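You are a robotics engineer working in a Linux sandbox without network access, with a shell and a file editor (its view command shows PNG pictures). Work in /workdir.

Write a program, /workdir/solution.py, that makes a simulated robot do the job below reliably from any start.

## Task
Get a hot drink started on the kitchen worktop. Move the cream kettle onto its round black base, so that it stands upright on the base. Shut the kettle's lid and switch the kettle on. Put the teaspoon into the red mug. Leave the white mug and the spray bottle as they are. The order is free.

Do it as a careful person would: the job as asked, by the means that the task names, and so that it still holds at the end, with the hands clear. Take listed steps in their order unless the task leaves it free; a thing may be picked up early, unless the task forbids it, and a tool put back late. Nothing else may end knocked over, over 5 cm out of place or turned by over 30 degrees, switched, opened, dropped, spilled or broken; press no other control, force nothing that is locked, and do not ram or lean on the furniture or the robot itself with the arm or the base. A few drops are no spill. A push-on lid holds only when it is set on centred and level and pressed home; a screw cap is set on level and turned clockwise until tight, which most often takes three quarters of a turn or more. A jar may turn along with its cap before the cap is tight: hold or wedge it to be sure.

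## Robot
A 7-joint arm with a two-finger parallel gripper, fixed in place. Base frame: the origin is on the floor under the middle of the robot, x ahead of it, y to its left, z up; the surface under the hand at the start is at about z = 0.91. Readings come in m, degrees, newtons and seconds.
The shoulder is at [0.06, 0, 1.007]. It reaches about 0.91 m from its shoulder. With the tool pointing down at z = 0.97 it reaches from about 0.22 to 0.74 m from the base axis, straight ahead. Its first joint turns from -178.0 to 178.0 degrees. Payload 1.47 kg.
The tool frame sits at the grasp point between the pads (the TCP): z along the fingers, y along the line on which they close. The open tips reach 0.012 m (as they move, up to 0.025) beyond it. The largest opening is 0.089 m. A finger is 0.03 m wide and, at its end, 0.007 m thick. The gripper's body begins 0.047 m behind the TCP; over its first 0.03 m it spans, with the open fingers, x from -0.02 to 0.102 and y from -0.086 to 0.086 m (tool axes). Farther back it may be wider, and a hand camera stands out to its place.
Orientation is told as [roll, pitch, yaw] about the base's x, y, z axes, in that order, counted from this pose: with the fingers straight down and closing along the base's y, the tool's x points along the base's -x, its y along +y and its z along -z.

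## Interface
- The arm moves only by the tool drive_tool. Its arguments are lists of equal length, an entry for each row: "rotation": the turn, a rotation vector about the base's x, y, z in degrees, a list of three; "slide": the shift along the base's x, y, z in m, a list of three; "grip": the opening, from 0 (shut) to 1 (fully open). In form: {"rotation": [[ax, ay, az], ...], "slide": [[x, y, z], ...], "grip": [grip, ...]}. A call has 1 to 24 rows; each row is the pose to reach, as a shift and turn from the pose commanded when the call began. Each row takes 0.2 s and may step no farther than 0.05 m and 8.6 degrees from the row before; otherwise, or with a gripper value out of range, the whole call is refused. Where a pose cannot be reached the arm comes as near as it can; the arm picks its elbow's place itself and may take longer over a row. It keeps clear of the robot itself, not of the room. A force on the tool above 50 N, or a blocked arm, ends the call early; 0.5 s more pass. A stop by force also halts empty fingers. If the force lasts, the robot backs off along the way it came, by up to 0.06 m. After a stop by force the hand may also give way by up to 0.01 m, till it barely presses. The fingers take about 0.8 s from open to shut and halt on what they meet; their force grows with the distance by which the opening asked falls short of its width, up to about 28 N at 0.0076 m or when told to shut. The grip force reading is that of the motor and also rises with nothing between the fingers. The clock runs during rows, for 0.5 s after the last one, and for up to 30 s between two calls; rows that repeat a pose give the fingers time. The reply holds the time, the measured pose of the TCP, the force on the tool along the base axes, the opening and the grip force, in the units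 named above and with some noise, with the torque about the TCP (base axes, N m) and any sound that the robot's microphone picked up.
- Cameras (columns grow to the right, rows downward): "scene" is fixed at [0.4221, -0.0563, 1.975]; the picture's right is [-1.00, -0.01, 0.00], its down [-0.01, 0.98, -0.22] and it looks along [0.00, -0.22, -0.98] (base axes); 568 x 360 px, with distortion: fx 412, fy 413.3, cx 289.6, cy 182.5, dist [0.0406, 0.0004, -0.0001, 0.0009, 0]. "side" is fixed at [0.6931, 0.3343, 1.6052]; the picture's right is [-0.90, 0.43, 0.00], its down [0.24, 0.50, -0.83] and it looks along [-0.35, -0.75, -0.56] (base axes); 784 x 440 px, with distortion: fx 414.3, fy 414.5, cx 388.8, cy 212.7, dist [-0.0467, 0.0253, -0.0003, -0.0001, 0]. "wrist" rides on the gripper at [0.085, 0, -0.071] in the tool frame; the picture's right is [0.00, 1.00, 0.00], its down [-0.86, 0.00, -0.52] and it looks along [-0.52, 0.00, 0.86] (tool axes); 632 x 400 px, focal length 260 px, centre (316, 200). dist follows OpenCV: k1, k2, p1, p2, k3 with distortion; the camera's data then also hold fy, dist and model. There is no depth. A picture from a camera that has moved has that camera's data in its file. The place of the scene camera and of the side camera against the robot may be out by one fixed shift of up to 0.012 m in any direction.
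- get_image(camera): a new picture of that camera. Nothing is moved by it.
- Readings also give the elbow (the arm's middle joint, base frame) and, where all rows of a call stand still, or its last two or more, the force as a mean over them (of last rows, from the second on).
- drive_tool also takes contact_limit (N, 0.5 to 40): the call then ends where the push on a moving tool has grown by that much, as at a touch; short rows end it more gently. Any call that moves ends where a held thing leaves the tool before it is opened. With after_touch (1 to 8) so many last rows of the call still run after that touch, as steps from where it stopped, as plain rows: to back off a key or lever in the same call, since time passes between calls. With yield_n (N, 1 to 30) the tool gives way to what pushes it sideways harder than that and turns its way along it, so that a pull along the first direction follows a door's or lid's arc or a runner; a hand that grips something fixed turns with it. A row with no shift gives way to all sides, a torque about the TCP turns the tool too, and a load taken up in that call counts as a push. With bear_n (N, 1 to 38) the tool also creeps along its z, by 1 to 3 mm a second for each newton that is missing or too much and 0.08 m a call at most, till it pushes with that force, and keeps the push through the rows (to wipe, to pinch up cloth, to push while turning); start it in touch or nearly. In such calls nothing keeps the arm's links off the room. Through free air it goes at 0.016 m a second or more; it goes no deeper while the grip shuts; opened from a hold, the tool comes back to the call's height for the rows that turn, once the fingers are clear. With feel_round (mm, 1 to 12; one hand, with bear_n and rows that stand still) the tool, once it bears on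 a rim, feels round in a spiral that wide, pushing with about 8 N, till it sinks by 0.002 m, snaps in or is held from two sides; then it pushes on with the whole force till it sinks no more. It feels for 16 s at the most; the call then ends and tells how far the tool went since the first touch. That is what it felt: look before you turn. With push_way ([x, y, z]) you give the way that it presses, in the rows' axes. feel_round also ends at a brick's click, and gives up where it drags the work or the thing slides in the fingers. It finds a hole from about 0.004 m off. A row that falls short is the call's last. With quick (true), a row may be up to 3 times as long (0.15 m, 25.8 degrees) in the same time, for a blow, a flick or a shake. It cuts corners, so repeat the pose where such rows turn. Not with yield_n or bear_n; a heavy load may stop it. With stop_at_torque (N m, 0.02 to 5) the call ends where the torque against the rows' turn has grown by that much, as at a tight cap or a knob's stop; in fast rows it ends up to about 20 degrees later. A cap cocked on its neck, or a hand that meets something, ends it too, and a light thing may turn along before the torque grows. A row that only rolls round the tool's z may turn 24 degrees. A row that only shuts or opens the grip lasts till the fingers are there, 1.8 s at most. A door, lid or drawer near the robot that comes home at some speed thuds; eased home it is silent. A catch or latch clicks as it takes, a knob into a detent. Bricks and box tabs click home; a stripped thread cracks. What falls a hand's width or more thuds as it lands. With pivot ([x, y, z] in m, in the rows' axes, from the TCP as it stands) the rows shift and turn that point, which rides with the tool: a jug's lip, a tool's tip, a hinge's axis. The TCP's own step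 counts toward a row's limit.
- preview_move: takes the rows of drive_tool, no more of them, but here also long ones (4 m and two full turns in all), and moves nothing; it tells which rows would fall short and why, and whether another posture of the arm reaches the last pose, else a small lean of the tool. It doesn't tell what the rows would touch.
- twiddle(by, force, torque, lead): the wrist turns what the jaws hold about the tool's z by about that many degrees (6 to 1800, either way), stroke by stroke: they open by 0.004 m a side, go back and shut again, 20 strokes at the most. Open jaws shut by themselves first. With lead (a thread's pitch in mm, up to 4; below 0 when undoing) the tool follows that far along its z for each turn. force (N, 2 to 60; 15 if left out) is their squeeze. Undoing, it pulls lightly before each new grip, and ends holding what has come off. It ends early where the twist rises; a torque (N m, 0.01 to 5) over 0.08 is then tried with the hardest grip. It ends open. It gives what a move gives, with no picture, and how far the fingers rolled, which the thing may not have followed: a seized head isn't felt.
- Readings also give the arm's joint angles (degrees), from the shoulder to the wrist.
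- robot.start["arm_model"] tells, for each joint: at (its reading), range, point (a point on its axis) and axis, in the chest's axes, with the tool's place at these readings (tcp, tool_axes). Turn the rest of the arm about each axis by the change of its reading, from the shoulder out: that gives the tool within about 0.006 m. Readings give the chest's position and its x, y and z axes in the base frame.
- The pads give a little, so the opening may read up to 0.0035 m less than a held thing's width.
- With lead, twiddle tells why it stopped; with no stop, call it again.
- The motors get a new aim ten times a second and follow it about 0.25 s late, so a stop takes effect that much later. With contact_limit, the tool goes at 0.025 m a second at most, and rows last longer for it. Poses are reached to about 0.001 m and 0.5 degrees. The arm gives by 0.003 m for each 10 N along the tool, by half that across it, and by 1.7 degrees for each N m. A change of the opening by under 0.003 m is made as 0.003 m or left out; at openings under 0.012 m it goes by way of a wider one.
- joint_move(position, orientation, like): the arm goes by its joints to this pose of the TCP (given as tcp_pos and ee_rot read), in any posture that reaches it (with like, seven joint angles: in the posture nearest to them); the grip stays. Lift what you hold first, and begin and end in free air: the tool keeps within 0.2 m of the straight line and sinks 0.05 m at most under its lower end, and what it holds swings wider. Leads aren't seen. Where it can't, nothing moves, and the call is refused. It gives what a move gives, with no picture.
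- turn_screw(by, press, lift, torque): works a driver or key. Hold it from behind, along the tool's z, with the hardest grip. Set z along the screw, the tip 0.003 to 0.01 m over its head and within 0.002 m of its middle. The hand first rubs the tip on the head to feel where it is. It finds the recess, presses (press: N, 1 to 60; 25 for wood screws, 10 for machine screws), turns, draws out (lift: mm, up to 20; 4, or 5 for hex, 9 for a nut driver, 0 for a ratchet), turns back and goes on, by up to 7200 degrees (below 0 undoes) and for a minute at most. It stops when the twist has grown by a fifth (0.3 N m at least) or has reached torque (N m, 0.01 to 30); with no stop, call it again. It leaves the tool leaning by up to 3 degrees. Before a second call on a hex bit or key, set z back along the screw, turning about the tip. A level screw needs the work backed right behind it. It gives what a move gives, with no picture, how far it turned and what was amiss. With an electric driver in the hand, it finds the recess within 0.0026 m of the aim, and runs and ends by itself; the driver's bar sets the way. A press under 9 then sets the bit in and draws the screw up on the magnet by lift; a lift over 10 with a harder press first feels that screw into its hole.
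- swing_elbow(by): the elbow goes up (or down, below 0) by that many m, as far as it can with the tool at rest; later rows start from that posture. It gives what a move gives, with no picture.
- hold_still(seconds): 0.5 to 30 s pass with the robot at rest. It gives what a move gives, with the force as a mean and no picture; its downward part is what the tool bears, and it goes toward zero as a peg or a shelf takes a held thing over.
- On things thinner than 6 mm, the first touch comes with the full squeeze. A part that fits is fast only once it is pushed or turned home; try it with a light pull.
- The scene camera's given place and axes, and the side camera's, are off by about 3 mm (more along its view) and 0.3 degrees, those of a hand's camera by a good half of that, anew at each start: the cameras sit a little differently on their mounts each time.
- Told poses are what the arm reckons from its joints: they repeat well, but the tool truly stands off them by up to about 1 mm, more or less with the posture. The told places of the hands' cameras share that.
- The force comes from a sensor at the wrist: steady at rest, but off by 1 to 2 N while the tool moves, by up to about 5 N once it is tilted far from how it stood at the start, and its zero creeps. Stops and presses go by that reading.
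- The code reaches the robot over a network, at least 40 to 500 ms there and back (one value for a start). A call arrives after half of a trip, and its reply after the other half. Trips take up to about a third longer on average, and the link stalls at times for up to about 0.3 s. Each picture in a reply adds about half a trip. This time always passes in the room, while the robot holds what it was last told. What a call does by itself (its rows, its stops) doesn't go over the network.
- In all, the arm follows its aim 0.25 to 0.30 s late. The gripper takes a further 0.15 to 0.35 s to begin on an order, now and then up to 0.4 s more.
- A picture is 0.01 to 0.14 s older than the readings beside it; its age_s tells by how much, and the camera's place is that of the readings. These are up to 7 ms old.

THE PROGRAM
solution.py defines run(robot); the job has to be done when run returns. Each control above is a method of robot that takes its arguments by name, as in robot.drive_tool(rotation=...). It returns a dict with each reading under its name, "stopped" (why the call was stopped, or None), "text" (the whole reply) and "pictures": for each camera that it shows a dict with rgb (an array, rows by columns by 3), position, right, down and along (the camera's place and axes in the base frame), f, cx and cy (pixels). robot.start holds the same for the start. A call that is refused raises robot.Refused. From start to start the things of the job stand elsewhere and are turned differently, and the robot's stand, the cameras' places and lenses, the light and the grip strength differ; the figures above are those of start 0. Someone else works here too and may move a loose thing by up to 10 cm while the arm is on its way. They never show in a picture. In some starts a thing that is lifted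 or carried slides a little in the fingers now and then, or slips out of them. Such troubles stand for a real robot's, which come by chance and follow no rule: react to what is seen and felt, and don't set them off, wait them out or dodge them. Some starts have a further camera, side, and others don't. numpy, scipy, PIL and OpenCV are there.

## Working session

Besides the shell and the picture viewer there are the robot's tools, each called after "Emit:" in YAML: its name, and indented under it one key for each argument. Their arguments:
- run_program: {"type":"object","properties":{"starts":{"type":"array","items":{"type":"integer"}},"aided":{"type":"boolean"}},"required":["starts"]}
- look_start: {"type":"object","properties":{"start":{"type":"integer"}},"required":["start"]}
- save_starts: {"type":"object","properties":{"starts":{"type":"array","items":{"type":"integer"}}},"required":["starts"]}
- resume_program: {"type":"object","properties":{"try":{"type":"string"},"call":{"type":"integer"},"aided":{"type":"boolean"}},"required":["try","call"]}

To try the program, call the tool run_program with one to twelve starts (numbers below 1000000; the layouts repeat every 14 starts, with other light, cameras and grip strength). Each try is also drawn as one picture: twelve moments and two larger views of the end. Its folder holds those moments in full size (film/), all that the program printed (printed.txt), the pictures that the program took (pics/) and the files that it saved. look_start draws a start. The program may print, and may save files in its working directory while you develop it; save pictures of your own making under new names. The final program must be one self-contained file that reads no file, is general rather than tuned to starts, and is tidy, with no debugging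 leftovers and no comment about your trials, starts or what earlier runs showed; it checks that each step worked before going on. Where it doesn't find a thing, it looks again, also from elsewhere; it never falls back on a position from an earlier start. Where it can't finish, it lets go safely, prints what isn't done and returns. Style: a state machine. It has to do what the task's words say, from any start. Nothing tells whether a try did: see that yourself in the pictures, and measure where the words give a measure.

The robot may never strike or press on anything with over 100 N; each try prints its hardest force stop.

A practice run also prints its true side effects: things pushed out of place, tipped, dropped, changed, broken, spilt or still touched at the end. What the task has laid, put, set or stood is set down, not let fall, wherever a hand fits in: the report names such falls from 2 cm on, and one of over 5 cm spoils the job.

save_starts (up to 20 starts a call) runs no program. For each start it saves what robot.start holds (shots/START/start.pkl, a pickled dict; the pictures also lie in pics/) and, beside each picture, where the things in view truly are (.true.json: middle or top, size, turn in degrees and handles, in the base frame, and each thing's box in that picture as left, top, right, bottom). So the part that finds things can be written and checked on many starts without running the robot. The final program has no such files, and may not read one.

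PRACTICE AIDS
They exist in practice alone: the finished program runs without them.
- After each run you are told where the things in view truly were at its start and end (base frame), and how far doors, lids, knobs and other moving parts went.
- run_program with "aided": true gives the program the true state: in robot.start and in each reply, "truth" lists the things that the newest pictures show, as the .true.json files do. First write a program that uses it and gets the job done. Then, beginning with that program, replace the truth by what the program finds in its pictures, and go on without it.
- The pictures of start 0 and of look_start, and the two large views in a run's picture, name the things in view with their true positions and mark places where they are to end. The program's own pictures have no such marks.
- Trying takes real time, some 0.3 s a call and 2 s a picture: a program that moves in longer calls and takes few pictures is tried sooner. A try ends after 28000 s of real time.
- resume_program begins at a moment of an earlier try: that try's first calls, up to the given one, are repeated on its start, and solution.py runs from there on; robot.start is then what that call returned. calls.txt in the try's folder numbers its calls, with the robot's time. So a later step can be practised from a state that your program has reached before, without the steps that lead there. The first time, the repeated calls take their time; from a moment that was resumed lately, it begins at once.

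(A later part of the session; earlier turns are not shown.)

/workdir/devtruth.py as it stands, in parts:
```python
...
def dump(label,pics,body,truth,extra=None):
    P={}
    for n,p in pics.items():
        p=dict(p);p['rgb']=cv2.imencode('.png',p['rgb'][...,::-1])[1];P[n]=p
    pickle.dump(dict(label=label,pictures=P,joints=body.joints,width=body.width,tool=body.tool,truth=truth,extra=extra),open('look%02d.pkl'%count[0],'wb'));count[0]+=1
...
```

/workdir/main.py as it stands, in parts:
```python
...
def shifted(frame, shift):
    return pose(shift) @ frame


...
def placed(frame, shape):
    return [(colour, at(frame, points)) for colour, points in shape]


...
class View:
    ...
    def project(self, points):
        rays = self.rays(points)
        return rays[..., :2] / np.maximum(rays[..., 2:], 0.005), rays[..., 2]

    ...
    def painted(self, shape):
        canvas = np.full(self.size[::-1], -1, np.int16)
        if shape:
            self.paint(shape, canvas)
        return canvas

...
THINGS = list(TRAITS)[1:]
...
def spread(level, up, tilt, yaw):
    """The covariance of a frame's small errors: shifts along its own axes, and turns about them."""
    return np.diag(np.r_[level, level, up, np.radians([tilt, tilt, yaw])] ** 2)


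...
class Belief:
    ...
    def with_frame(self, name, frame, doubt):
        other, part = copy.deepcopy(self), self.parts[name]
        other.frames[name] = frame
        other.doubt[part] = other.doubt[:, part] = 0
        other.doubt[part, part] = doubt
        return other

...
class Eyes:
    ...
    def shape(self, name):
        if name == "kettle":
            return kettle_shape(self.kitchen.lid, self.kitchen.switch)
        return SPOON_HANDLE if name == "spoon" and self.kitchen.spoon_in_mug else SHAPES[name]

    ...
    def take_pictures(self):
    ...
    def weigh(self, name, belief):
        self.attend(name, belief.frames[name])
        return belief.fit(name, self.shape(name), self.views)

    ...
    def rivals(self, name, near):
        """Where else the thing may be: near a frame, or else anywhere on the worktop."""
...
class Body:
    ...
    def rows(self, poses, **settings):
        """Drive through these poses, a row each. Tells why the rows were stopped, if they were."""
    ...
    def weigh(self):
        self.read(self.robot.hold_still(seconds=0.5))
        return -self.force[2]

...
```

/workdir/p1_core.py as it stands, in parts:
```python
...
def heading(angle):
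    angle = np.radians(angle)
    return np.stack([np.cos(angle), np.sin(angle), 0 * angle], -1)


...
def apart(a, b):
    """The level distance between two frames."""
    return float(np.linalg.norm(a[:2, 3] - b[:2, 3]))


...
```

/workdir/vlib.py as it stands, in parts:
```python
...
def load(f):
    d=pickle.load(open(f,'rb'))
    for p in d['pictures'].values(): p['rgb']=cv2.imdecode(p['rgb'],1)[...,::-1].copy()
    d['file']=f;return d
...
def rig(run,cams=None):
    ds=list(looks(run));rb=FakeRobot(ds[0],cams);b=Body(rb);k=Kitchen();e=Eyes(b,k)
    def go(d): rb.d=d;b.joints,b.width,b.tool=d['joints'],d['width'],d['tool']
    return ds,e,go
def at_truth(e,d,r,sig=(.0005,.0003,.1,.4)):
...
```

View /workdir/v/a.png

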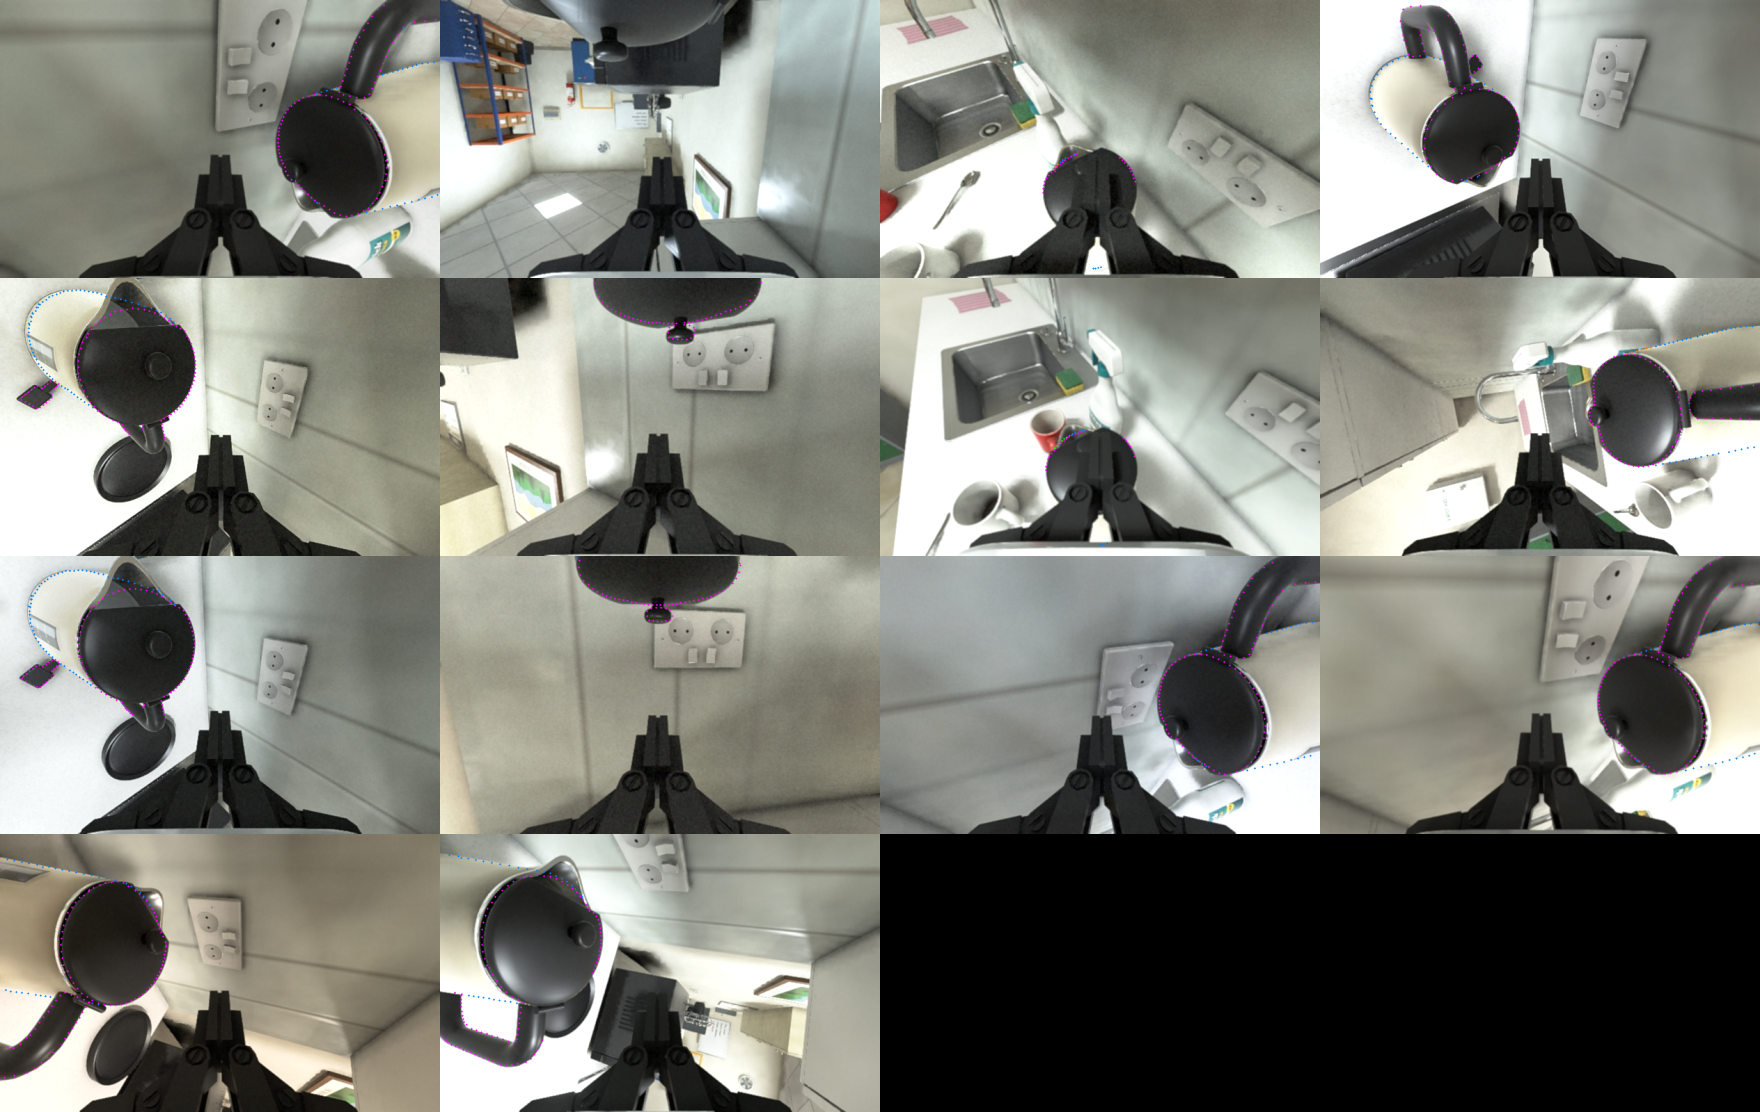

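```bash
cd /workdir && tail -5 o2.txt; cat > s16.py <<'E'
from vlib import *
import sys
cams=pickle.load(open('cams.pkl','rb'));rows=[];rng=np.random.default_rng(int(sys.argv[1]))
for r in range(int(sys.argv[1]),15,2):
    ds,e,go=rig(r)
    for c in e.tints: e.belief=e.belief.with_frame(c,cams[r][c],spread(.001,.001,.05,.05));e.tints[c]=list(cams[r]['tints'][c])
    for i,d in enumerate(ds):
        if i and d['label'] is None and ds[i-1]['label'] is None and ds[i-2]['label'] is None: continue
        go(d);e.take_pictures();T=at_truth(e,d,r,(.0015,.0003,.1,1));V=e.views
        for v in (V if i%4==0 else V[1:2]):
          e.views=[v]
          for n in THINGS:
            if n not in T: continue
            def add(kind,f):
                if f.findings: rows.append((n,kind,v.project(f.belief.frames[n][:3,3]+(.1*Z if n=='kettle' else 0))[1]/v.lens[0,0]*1000,*f.findings[v.name],r,i,v.name))
            add('true',e.weigh(n,e.belief))
            F=shifted(T[n],heading(rng.uniform(0,360))*rng.uniform(.02,.1));add('moved',e.weigh(n,e.belief.with_frame(n,F,spread(.0015,.0003,.1,1))))
            # rivals with the true thing masked out
            keep=v.blank.copy();v.frame=v.told@e.belief.frames[v.name];v.blank|=cv2.dilate(np.uint8(v.painted(placed(T[n],e.shape(n)))>=0),np.ones((5,5)))>0
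            fits=[f for f in e.rivals(n,T[n]) if apart(f.belief.frames[n],T[n])>.02];v.blank=keep
            if fits: add('rival',max(fits,key=lambda f:f.support))
        e.views=V
pickle.dump(rows,open('ag%s.pkl'%sys.argv[1],'wb'))
E
export OMP_NUM_THREADS=1; python s16.py 1 & python s16.py 2; wait; cat > s17.py <<'E'
from vlib import *
import matplotlib; matplotlib.use('Agg'); import matplotlib.pyplot as plt
R=pickle.load(open('ag1.pkl','rb'))+pickle.load(open('ag2.pkl','rb'));f,ax=plt.subplots(2,3,figsize=(16,9))
for a,n in zip(ax.ravel(),THINGS):
    for k,c in (('moved','b'),('rival','r'),('true','g')):
        A=np.array([x[2:5] for x in R if x[0]==n and x[1]==k and x[3]>.15]).reshape(-1,3);a.scatter(A[:,0],A[:,2],s=A[:,1]**2*22,c=c,alpha=.5,linewidths=0)
    a.set_title(n);a.set_xlim(0,3.5);a.set_ylim(0,1);a.grid()
plt.tight_layout();plt.savefig('v/a.png',dpi=95)
E
python s17.py
```

```text
                                                    ~~~~~~^^^^^^^^^^^^^^^^^^^^^^^^^^^^^^^^^^^^^^^^^^^^^^^^^^^
  File "/workdir/s14.py", line 26, in replay
    if grip is not None: e.expect('kettle',standing(*k.places['base'][:2,3],yaw_of(k.places['kettle']),TOP+BASE_FLOOR),spread(.005,.001,.5,4));grip=None
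                                                     ~~~~~~~~^^^^^^^^
KeyError: 'base'Traceback (most recent call last):
  File "/workdir/s17.py", line 2, in <module>
    import matplotlib; matplotlib.use('Agg'); import matplotlib.pyplot as plt
    ^^^^^^^^^^^^^^^^^
ModuleNotFoundError: No module named 'matplotlib'
```

View /workdir/v/a.png

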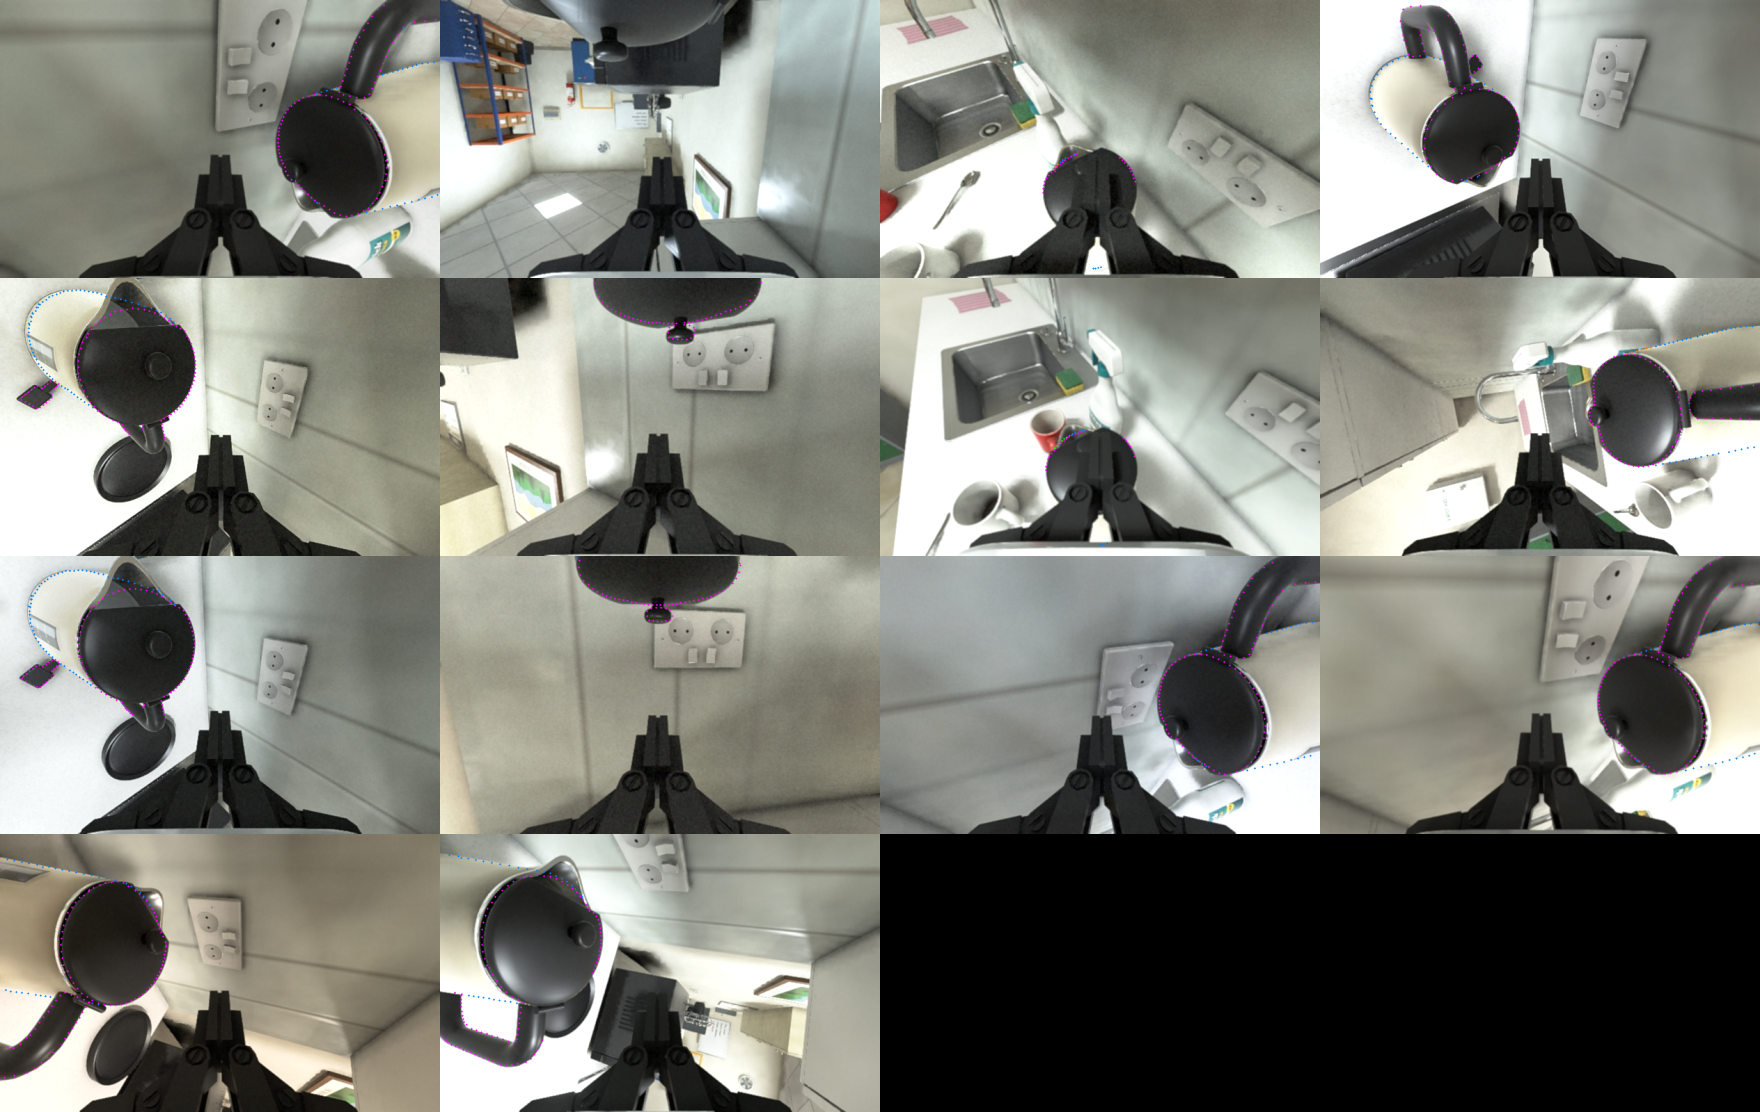

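```bash
cd /workdir && wc -l p*.py && cat build.sh && cat p1_core.py
```

```text
  455 p1_core.py
  225 p2_moves.py
   83 p3a_shapes.py
  135 p3b_view.py
  112 p3c_fit.py
  156 p3d_eyes.py
  438 p4_job.py
 1604 total
cd /workdir; cat p1_core.py p2_moves.py $(ls p3?_*.py) p4_job.py > main.py
"""Put the teaspoon into the red mug, move the kettle onto its base, shut its lid, switch it on.

A state machine (class Job) does the steps. Things are found by fitting simple shape models to the
pictures. Every move is chosen from many candidates, each simulated with a model of the arm and room.
Units are metres and degrees; poses are 4 x 4 matrices in the robot's base frame.
"""
import copy
import itertools
from collections import namedtuple

import cv2
import numpy as np
from scipy.optimize import minimize
from scipy.spatial.transform import Rotation

X, Y, Z = np.eye(3)
TOP = 0.91
FULL_OPENING = 0.0888


class Trouble(Exception):
    """A step did not go as expected."""


# ---------------------------------------------------------------- geometry

def unit(v):
    return v / np.linalg.norm(v, axis=-1, keepdims=True)


def heading(angle):
    angle = np.radians(angle)
    return np.stack([np.cos(angle), np.sin(angle), 0 * angle], -1)


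def bearing(v):
    return np.degrees(np.arctan2(v[..., 1], v[..., 0]))


def wrap(angle):
    return (angle + 180) % 360 - 180


def sind(angle):
    return np.sin(np.radians(angle))


def cosd(angle):
    return np.cos(np.radians(angle))


def pose(position=(0, 0, 0), axes=np.eye(3)):
    frame = np.eye(4)
    frame[:3, :3], frame[:3, 3] = axes, position
    return frame


def turned(axis, angle):
    return pose(axes=Rotation.from_rotvec(axis * angle, degrees=True).as_matrix())


def pointing(z, x):
    """Axes with the given z, and with x as near the given one as can be."""
    z = unit(z)
    x = unit(x - z * (x @ z))
    return np.stack([x, np.cross(z, x), z], 1)


def standing(x, y, yaw=0.0, z=TOP):
    return pose((x, y, z)) @ turned(Z, yaw)


def at(frame, points):
    return np.asarray(points) @ frame[:3, :3].T + frame[:3, 3]


def apart(a, b):
    """The level distance between two frames."""
    return float(np.linalg.norm(a[:2, 3] - b[:2, 3]))


def yaw_of(frame):
    return float(bearing(frame[:3, 0]))


def turn_between(a, b):
    """The rotation vectors (radians) that take the frames a to the frames b."""
    return Rotation.from_matrix(b[..., :3, :3] @ np.swapaxes(a[..., :3, :3], -1, -2)).as_rotvec()


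def between(a, b, part):
    """The frames that lie this part of the way from a to b."""
    out = a + (b - a) * part
    out[..., :3, :3] = Rotation.from_rotvec(turn_between(a, b) * part).as_matrix() @ a[..., :3, :3]
    return out


def steps_needed(a, b, shift, turn):
    far = np.linalg.norm(b[..., :3, 3] - a[..., :3, 3], axis=-1).max() / shift
    wide = np.degrees(np.linalg.norm(turn_between(a, b), axis=-1)).max() / turn
    return max(1, int(np.ceil(max(far, wide))))


def beads(radius, *corners, gap=None):
    """Balls (x, y, z, r) strung along a line through the corners."""
    points = [np.array(corners[0], float)]
    for a, b in zip(corners, corners[1:]):
        count = int(np.ceil(np.linalg.norm(np.subtract(b, a)) / (gap or radius)))
        points += list(np.linspace(a, b, count + 1)[1:])
    return np.c_[points, np.full(len(points), radius)]


def balls_at(frame, balls):
    return np.c_[at(frame, balls[:, :3]), balls[:, 3]]


# ---------------------------------------------------------------- shapes

# The room's frame is at the worktop's front right corner: x to the wall, y to the sink.
DEPTH = 0.62
SINK = ((0.091, 0.781), (0.595, 1.365))
FURNITURE = {
    "top": ((0, -0.7, -1), (0.7, 2.4, 0)),
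    "wall": ((0.605, -1.5, -1), (1.5, 2.5, 2)),
    "cupboards": ((0.275, -0.01, 0.55), (0.7, 2.5, 2)),
    "microwave": ((0.10, -0.62, -0.1), (0.53, -0.09, 0.25)),
    "tap": ((0.32, 0.96, 0), (0.6, 1.12, 0.35)),
}

FLAT = ("top", "wall", "base", "spoon", "switch")

# The kettle's frame is in the middle of its foot, with x towards the handle.
KETTLE_WALL = ((0.012, 0.0775), (0.03, 0.078), (0.19, 0.0625))
HANDLE = ((0.06, 0, 0.18), (0.098, 0, 0.18), (0.114, 0, 0.173), (0.1225, 0, 0.156), (0.1265, 0, 0.072),
          (0.12, 0, 0.054), (0.105, 0, 0.0435), (0.072, 0, 0.037))
HANDLE_RADIUS = 0.0115
BAR_X, ARM_Z = 0.125, 0.181
LID_HINGE, LID_OPEN, LID_SHUT = np.array([0.0616, 0, 0.199]), 82.0, 1.0
KNOB = np.array([-0.0745, 0, 0.026])
SWITCH_SIDE, SWITCH_ON = -60.0, 14.0
SWITCH_HINGE, PADDLE = np.array([0.0723, 0, 0.022]), np.array([0.041, 0, 0.004])
KETTLE_WEIGHT = 14.0
BASE_RADIUS, BASE_RIM, BASE_FLOOR = 0.0895, 0.023, 0.017
MUG_RADIUS, MUG_HEIGHT, MUG_FLOOR = 0.039, 0.095, 0.008
MUG_HANDLE = ((0.038, 0, 0.079), (0.059, 0, 0.081), (0.0725, 0, 0.062), (0.065, 0, 0.034), (0.038, 0, 0.018))

# The teaspoon's frame is on the worktop under its middle, with x towards the bowl.
SPOON_END, SPOON_NECK, SPOON_TIP = np.array([[-0.069, 0, 0.002], [0.026, 0, 0.011], [0.071, 0, 0.008]])
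SPOON_BALLS = np.vstack([beads(0.006, SPOON_END, SPOON_NECK, gap=0.015), beads(0.013, (0.04, 0, 0.008), (0.058, 0, 0.007))])
KETTLE_BALLS = np.vstack([beads(0.082, (0, 0, 0.02), (0, 0, 0.13), gap=0.04), beads(0.02, (-0.062, 0, 0.19)),
                          beads(0.068, (0.045, 0, 0.255)), beads(0.016, *HANDLE[2:6], gap=0.04),
                          beads(0.018, 0.112 * heading(SWITCH_SIDE) + 0.02 * Z)])


def lid_frame(angle):
    return pose(LID_HINGE) @ turned(Y, angle)


def switch_frame(angle):
    return turned(Z, SWITCH_SIDE) @ pose(SWITCH_HINGE) @ turned(Y, angle)


def tip_reach(opening):
    """How far the finger tips stand beyond the TCP."""
    return np.interp(opening, [0, 0.03, 0.06, FULL_OPENING], [0.025, 0.025, 0.0215, 0.012])


def knuckle(opening):
    """Where a finger's outermost joint is: y and z in the tool's frame."""
    return np.array([np.interp(opening, [0, 0.045, FULL_OPENING], v) for v in ([0.045, 0.063, 0.079], [-0.044, -0.051, -0.068])])


def hand_balls(opening):
    """The hand in the tool's frame: the balls of the pads, and those of the rest."""
    tip, half = tip_reach(opening), opening / 2
    pads, rest = [], []
    for side in (-1, 1):
        for x in (-0.009, 0.009):
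            pads.append(beads(0.0065, (x, side * (half + 0.005), tip - 0.006), (x, side * (half + 0.006), tip - 0.032), gap=0.014))
        rest.append(beads(0.012, (0, side * (half + 0.009), tip - 0.046)))
        rest.append(beads(0.008, (0, *knuckle(opening) * (side, 1))))
        rest.append(beads(0.028, (0, side * 0.029, -0.072)))
        rest.append(beads(0.036, (0, side * 0.019, -0.105)))
    rest += [beads(0.026, (0, 0, -0.07)), beads(0.048, (0, 0, -0.145)), beads(0.028, (-0.04, 0, -0.101)),
             beads(0.021, (0.093, 0, -0.083)), beads(0.012, (0.068, 0, -0.104), (0.048, 0, -0.117), gap=0.03)]
    return np.vstack(pads), np.vstack(rest)


def lowest_tip(axes):
    """The middle of the shut fingers' lowest edge, from the TCP."""
    slope = np.clip(axes[2, :2] / 0.08, -1, 1)
    return axes @ np.r_[-slope * (0.015, 0.007), tip_reach(0)]


# ---------------------------------------------------------------- the arm

# Balls round each link, from the shoulder, with all joints at zero.
LINKS = {
    1: beads(0.054, (0, 0, 0), (0, 0.072, 0), (0, 0.07, 0.12), (0, 0, 0.17), gap=0.075),
    2: beads(0.056, (0.02, 0, 0.22), (0.0525, 0.012, 0.293), gap=0.09),
    3: beads(0.051, (0.0525, -0.072, 0.293), (-0.025, -0.072, 0.38), (-0.025, 0, 0.38), (-0.025, 0, 0.44), gap=0.065),
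    4: beads(0.046, (-0.025, 0, 0.49), (-0.025, -0.065, 0.575), (-0.025, -0.068, 0.6355), gap=0.065),
    5: np.vstack([beads(0.05, (-0.025, 0.005, 0.6355), (-0.101, 0, 0.63), gap=0.04),
                  beads(0.046, (-0.101, 0, 0.605), (-0.101, 0, 0.7), gap=0.05)]),
}
LINK_OF = np.concatenate([[link] * len(balls) for link, balls in LINKS.items()])
# The robot's own column, and its mast with the head: x, y, inner and outer radius, foot and top.
ROBOT_POSTS = [(0.06, 0, -1, 0.07, 0, 0.93), (-0.115, 0.165, -1, 0.04, 0, 1.6), (-0.09, 0.17, -1, 0.12, 1.5, 1.8)]


class Arm:
    """Kinematics for many postures at once."""

    def __init__(self, start):
        model = start["arm_model"]
        chest = pose(start["chest position"], np.transpose(start["chest axes"]))
        self.low, self.high = np.transpose(model["range"])
        self.points = at(chest, model["point"])
        self.axes = unit(np.array(model["axis"]) @ chest[:3, :3].T)
        self.tool = chest @ pose(model["tcp"], Rotation.from_matrix(np.transpose(model["tool_axes"])).as_matrix())
        links, tool = self.forward(-np.array([model["at"]]))
        self.points, self.axes = (v[0] for v in self.joint_lines(links))
        self.tool, self.shoulder = tool[0], self.points[1]

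    def forward(self, q):
        """How far each link has moved from the zero posture, and the tool's pose."""
        cross = np.cross(np.eye(3), self.axes[:, None])
        angle = np.radians(q)[..., None, None]
        links = np.zeros(q.shape + (4, 4))
        links[..., :3, :3] = np.eye(3) + np.sin(angle) * cross + (1 - np.cos(angle)) * (cross @ cross)
        links[..., :3, 3] = self.points - (links[..., :3, :3] @ self.points[..., None])[..., 0]
        links[..., 3, 3] = 1
        for joint in range(1, 7):
            links[:, joint] = links[:, joint - 1] @ links[:, joint]
        return links, links[:, 6] @ self.tool

    def joint_lines(self, links):
        points = (links[..., :3, :3] @ self.points[..., None])[..., 0] + links[..., :3, 3]
        return points, (links[..., :3, :3] @ self.axes[..., None])[..., 0]

    def solve(self, goals, q, rounds):
        """Go to the goals by the least joint motion, as the robot does. Gives postures and what is left."""
        for remaining in range(rounds, -1, -1):
            links, tool = self.forward(q)
            error = np.c_[goals[:, :3, 3] - tool[:, :3, 3], 0.3 * turn_between(tool, goals)]
            if not remaining:
                return q, np.linalg.norm(error, axis=1)
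            points, axes = self.joint_lines(links)
            rates = np.concatenate([np.cross(axes, tool[:, None, :3, 3] - points), 0.3 * axes], 2)
            square = rates.transpose(0, 2, 1) @ rates + 5e-5 * np.eye(6)
            step = np.degrees(rates @ np.linalg.solve(square, error[..., None]))[..., 0]
            q = q + step / np.maximum(1, np.abs(step).max(1, keepdims=True) / 25)

    def postures(self, goals):
        """Postures for each goal, with the elbow and wrist either way. Gives the goals' indices too."""
        ways = list(itertools.product((0, -35, 35, -70, 70), (-1, 1)))
        index = np.repeat(np.arange(len(goals)), len(ways))
        swing, flip = np.tile(np.transpose(ways), len(goals))
        goals = goals[index]
        wrist = goals[:, :3, 3] - 0.25 * goals[:, :3, 2] - self.shoulder
        reach = np.linalg.norm(wrist, axis=1)
        bend = 2 * np.degrees(np.arccos(np.clip(reach / 0.68, 0, 0.97)))
        lean = 80 - np.degrees(np.arcsin(wrist[:, 2] / reach)) - bend / 2
        q = np.zeros((len(goals), 7))
        q[:, :4] = np.c_[bearing(wrist) + swing * np.where(lean > 0, 0.7, 1), lean, -swing, bend + 22]
        left = self.forward(q)[0][:, 3, :3, :3].transpose(0, 2, 1) @ goals[:, :3, :3] @ self.tool[:3, :3].T
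        q[:, 4] = bearing(flip[:, None] * left[:, :, 2])
        q[:, 5] = flip * np.degrees(np.arccos(np.clip(left[:, 2, 2], -1, 1)))
        q[:, 6] = bearing(flip[:, None] * left[:, 2] * (-1, 1, 1))
        q, error = self.solve(goals, q, 10)
        q = wrap(q)
        good = (error < 5e-4) & (self.slack(q) > 0)
        return index[good], q[good]

    def slack(self, q):
        """How far the postures keep from the joints' ends and from an elbow that is stretched, folded or low."""
        ends = np.minimum(q - self.low, self.high - q).min(1) - 6
        swing = np.abs(sind(q[:, 1]) * sind(q[:, 2]))
        return np.min([ends, q[:, 3] - 32, 166 - q[:, 3], 2 * (q[:, 1] + 48), 80 * (0.52 - swing)], 0)

    def balls(self, q, *riders):
        """Balls round the links, and the given balls of the tool's frame, for each posture."""
        links, tool = self.forward(q)

        def carried(frames, balls):
            balls = np.broadcast_to(balls, (len(q),) + balls.shape[-2:])
            centres = balls[..., :3] @ frames[:, :3, :3].transpose(0, 2, 1) + frames[:, None, :3, 3]
            return np.concatenate([centres, balls[..., 3:]], -1)
        own = [carried(links[:, link], balls + np.r_[self.shoulder, 0]) for link, balls in LINKS.items()]
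        return [np.concatenate(own, 1)] + [carried(tool, balls) for balls in riders]


# ---------------------------------------------------------------- obstacles and planning

class Obstacles:
    """Named boxes in the room's frame, upright tubes and groups of balls."""

    def __init__(self, room):
        self.into_room = np.linalg.inv(room)
        self.boxes = list(FURNITURE.items())
        self.tubes, self.groups = [], []

    def add_tube(self, name, frame, outer, foot, top, inner=-1):
        self.tubes.append((name, (*frame[:2, 3], inner, outer, frame[2, 3] + foot, frame[2, 3] + top)))

    def add_balls(self, name, frame, balls):
        self.groups.append((name, balls_at(frame, balls)))

    def add_kettle(self, frame, lid):
        for radius, top in ((0.078, 0.07), (0.073, 0.11), (0.069, 0.15), (0.066, 0.2)):
            self.add_tube("kettle", frame, radius, 0, top)
        self.add_balls("kettle", frame, beads(0.016, (-0.064, 0, 0.185)))
        self.add_balls("handle", frame, beads(HANDLE_RADIUS, *HANDLE, gap=0.018))
        self.add_balls("switch", frame @ switch_frame(0), beads(0.013, PADDLE - 0.006 * Z))
        disc = [(x - 0.062, y, 0.002, 0.014) for x in np.arange(-0.04, 0.05, 0.02) for y in np.arange(-0.05, 0.06, 0.02)
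                if np.hypot(x, y) < 0.056]
        self.add_balls("lid", frame @ lid_frame(lid), np.vstack([disc, beads(0.014, KNOB - 0.01 * Z)]))

    def gap(self, balls, skip=()):
        """The least distance of each row of balls from the obstacles."""
        local = at(self.into_room, balls[..., :3])
        least = np.full(balls.shape[:-1], 1.0)
        for name, (low, high) in self.boxes:
            if name not in skip:
                out = np.maximum(low - local, local - high)
                least = np.minimum(least, np.linalg.norm(np.maximum(out, 0), axis=-1) + np.minimum(out.max(-1), 0))
        gaps = [(least - balls[..., 3]).min(-1)]
        gaps += [tube_gap(balls, tube) for name, tube in self.tubes if name not in skip]
        gaps += [ball_gap(balls, group[None]) for name, group in self.groups if name not in skip]
        return np.min(gaps, 0)


def tube_gap(balls, tube):
    x, y, inner, outer, foot, top = tube
    radius = np.hypot(balls[..., 0] - x, balls[..., 1] - y)
    across, up = np.maximum(inner - radius, radius - outer), np.maximum(foot - balls[..., 2], balls[..., 2] - top)
    distance = np.hypot(np.maximum(across, 0), np.maximum(up, 0)) + np.minimum(np.maximum(across, up), 0)
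    return (distance - balls[..., 3]).min(-1)


def ball_gap(a, b):
    squares = (a[..., :3] ** 2).sum(-1)[:, :, None] + (b[..., :3] ** 2).sum(-1)[:, None] \
        - 2 * a[..., :3] @ b[..., :3].transpose(0, 2, 1)
    return (np.sqrt(np.maximum(squares, 0)) - a[..., 3][:, :, None] - b[..., 3][:, None]).min((1, 2))


# One stretch of a move. touch: what the pads may touch; near: what the hand may come close to;
# laden: whether the option's load rides along; rests: what that load may touch.
Leg = namedtuple("Leg", "obstacles opening touch near laden rests", defaults=((), (), False, ()))
# One way of doing a move: a pose for the end of each leg, a cost, the load's balls in the tool's frame.
Option = namedtuple("Option", "poses cost load note", defaults=(0.0, None, None))
Plan = namedtuple("Plan", "poses first last score note")


class Planner:
    LINK_MARGIN, HAND_MARGIN, NEAR_MARGIN, LOAD_MARGIN = 0.015, 0.008, 0.001, 0.004

    def __init__(self, arm):
        self.arm = arm
        self.random = np.random.default_rng(0)

    def room_left(self, q, leg, load=None, load_margin=LOAD_MARGIN):
        """The clearance of each posture beyond the margins."""
        riders = hand_balls(leg.opening) + ((load,) if leg.laden else ())
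        links, pads, rest, *carried = self.arm.balls(q, *riders)
        things = leg.obstacles
        hand = np.concatenate([pads[:, ::3], rest] + carried, 1)
        gaps = [things.gap(links) - self.LINK_MARGIN,
                things.gap(rest, leg.touch + leg.near) - self.HAND_MARGIN,
                things.gap(pads, leg.touch + leg.near) - self.HAND_MARGIN,
                tube_gap(np.concatenate([links[:, LINK_OF > 2], hand], 1), ROBOT_POSTS[0]) - 0.01,
                ball_gap(hand, links[:, LINK_OF < 5]) - 0.005,
                ball_gap(links[:, LINK_OF == 5], links[:, LINK_OF < 3]) - 0.005]
        gaps += [tube_gap(np.concatenate([links, hand], 1), post) - 0.02 for post in ROBOT_POSTS[1:]]
        gaps += [things.gap(balls, leg.rests) - load_margin for balls in carried]
        gaps = np.min(gaps, 0)
        if leg.touch or leg.near:
            close = np.minimum(things.gap(rest), things.gap(pads, leg.touch)) - self.NEAR_MARGIN
            gaps = np.minimum(gaps, 4 * close)
        return gaps

    def simulate(self, poses, loads, legs, index, q):
        """Follow the options from these postures. Gives those that work, with their ends and scores."""
        first, gap, slack = q, np.full(len(q), 1.0), np.full(len(q), 180.0)
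        for k, leg in enumerate(legs):
            before = max(k - 1, 0)
            count = steps_needed(poses[index, before], poses[index, k], 0.02, 6) if len(q) else 0
            load_margin = self.LOAD_MARGIN
            if leg.laden and count:
                # A load that begins close to something only has to get no closer.
                load = self.arm.balls(q[:1], loads[index[0]])[1]
                load_margin = min(load_margin, leg.obstacles.gap(load, leg.rests)[0] - 0.002)
            for step in range(1, count + 1):
                goals = between(poses[index, before], poses[index, k], step / count)
                new, error = self.arm.solve(goals, q, 3)
                slack = np.minimum(slack, self.arm.slack(new))
                gap = np.minimum(gap, self.room_left(new, leg, loads[index] if leg.laden else None, load_margin))
                good = (error < 1e-3) & (np.abs(new - q).max(1) < 14) & (slack > 0) & (gap > 0)
                index, first, q, gap, slack = (v[good] for v in (index, first, new, gap, slack))
                if not len(q):
                    break
        return index, first, q, np.minimum(gap, 0.025) / 0.0125 + np.minimum(slack, 25) / 25

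    def plans(self, options, legs, now, starts=None):
        """The options that work, best first. They begin in any posture, or in the given ones."""
        if not options:
            return []
        poses = np.array([option.poses for option in options])
        loads = np.array([option.load for option in options]) if options[0].load is not None else None
        if starts is None:
            index, q = self.arm.postures(poses[:, 0])
        else:
            index, q = np.arange(len(options)), np.broadcast_to(starts, (len(options), 7))
        index, first, last, score = self.simulate(poses, loads, legs, index, q)
        score -= np.array([option.cost for option in options])[index] + np.linalg.norm(first - now, axis=1) / 150
        return [Plan(poses[index[k]], first[k], last[k], score[k], options[index[k]].note) for k in np.argsort(-score)]

    def free_lines(self, starts, ends, leg, load):
        """Which straight joint moves are free. Their ends may lie closer to things than their middles."""
        starts, ends = np.broadcast_arrays(np.atleast_2d(starts), np.atleast_2d(ends))
        length = np.abs(ends - starts).max(1)
        begin = min(0.0, self.room_left(starts[:1], leg, load)[0] - 0.002)
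        alive = np.arange(len(starts))
        for part in self.random.permutation(np.linspace(0, 1, int(length.max() / 3) + 2)):
            q = starts[alive] + (ends[alive] - starts[alive]) * part
            along = length[alive]
            wanted = np.minimum(0.015, np.minimum(begin + 0.0008 * along * part, 0.0008 * along * (1 - part) - 0.002))
            alive = alive[self.room_left(q, leg, load) > wanted]
            if not len(alive):
                break
        return np.isin(np.arange(len(starts)), alive)

    def route(self, start, goal, leg, load=None):
        """Postures that lead from start to goal in straight joint moves, or None."""
        if self.free_lines(start, goal, leg, load)[0]:
            return [goal]
        for spread in (15, 35):
            vias = start + (goal - start) * self.random.random((400, 1)) + self.random.normal(0, spread, (400, 7))
            vias[::2, 1] = self.random.uniform(-35, 5, 200)
            vias[::2, 3] = self.random.uniform(70, 130, 200)
            vias = vias[(self.arm.slack(vias) > 0) & (self.room_left(vias, leg, load) > 0.03)]
            if not len(vias):
                continue
            out, on = self.free_lines(start, vias, leg, load), self.free_lines(goal, vias, leg, load)
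            to_via, from_via = (np.linalg.norm(vias - end, axis=1) for end in (start, goal))
            if (out & on).any():
                return [vias[np.argmin(np.where(out & on, to_via + from_via, np.inf))], goal]
            pairs = list(itertools.product(np.flatnonzero(out), np.flatnonzero(on)))
            pairs.sort(key=lambda p: to_via[p[0]] + np.linalg.norm(vias[p[0]] - vias[p[1]]) + from_via[p[1]])
            if pairs:
                a, b = np.transpose(pairs[:150])
                free = np.flatnonzero(self.free_lines(vias[a], vias[b], leg, load))
                if len(free):
                    return [vias[a[free[0]]], vias[b[free[0]]], goal]
        return None
```

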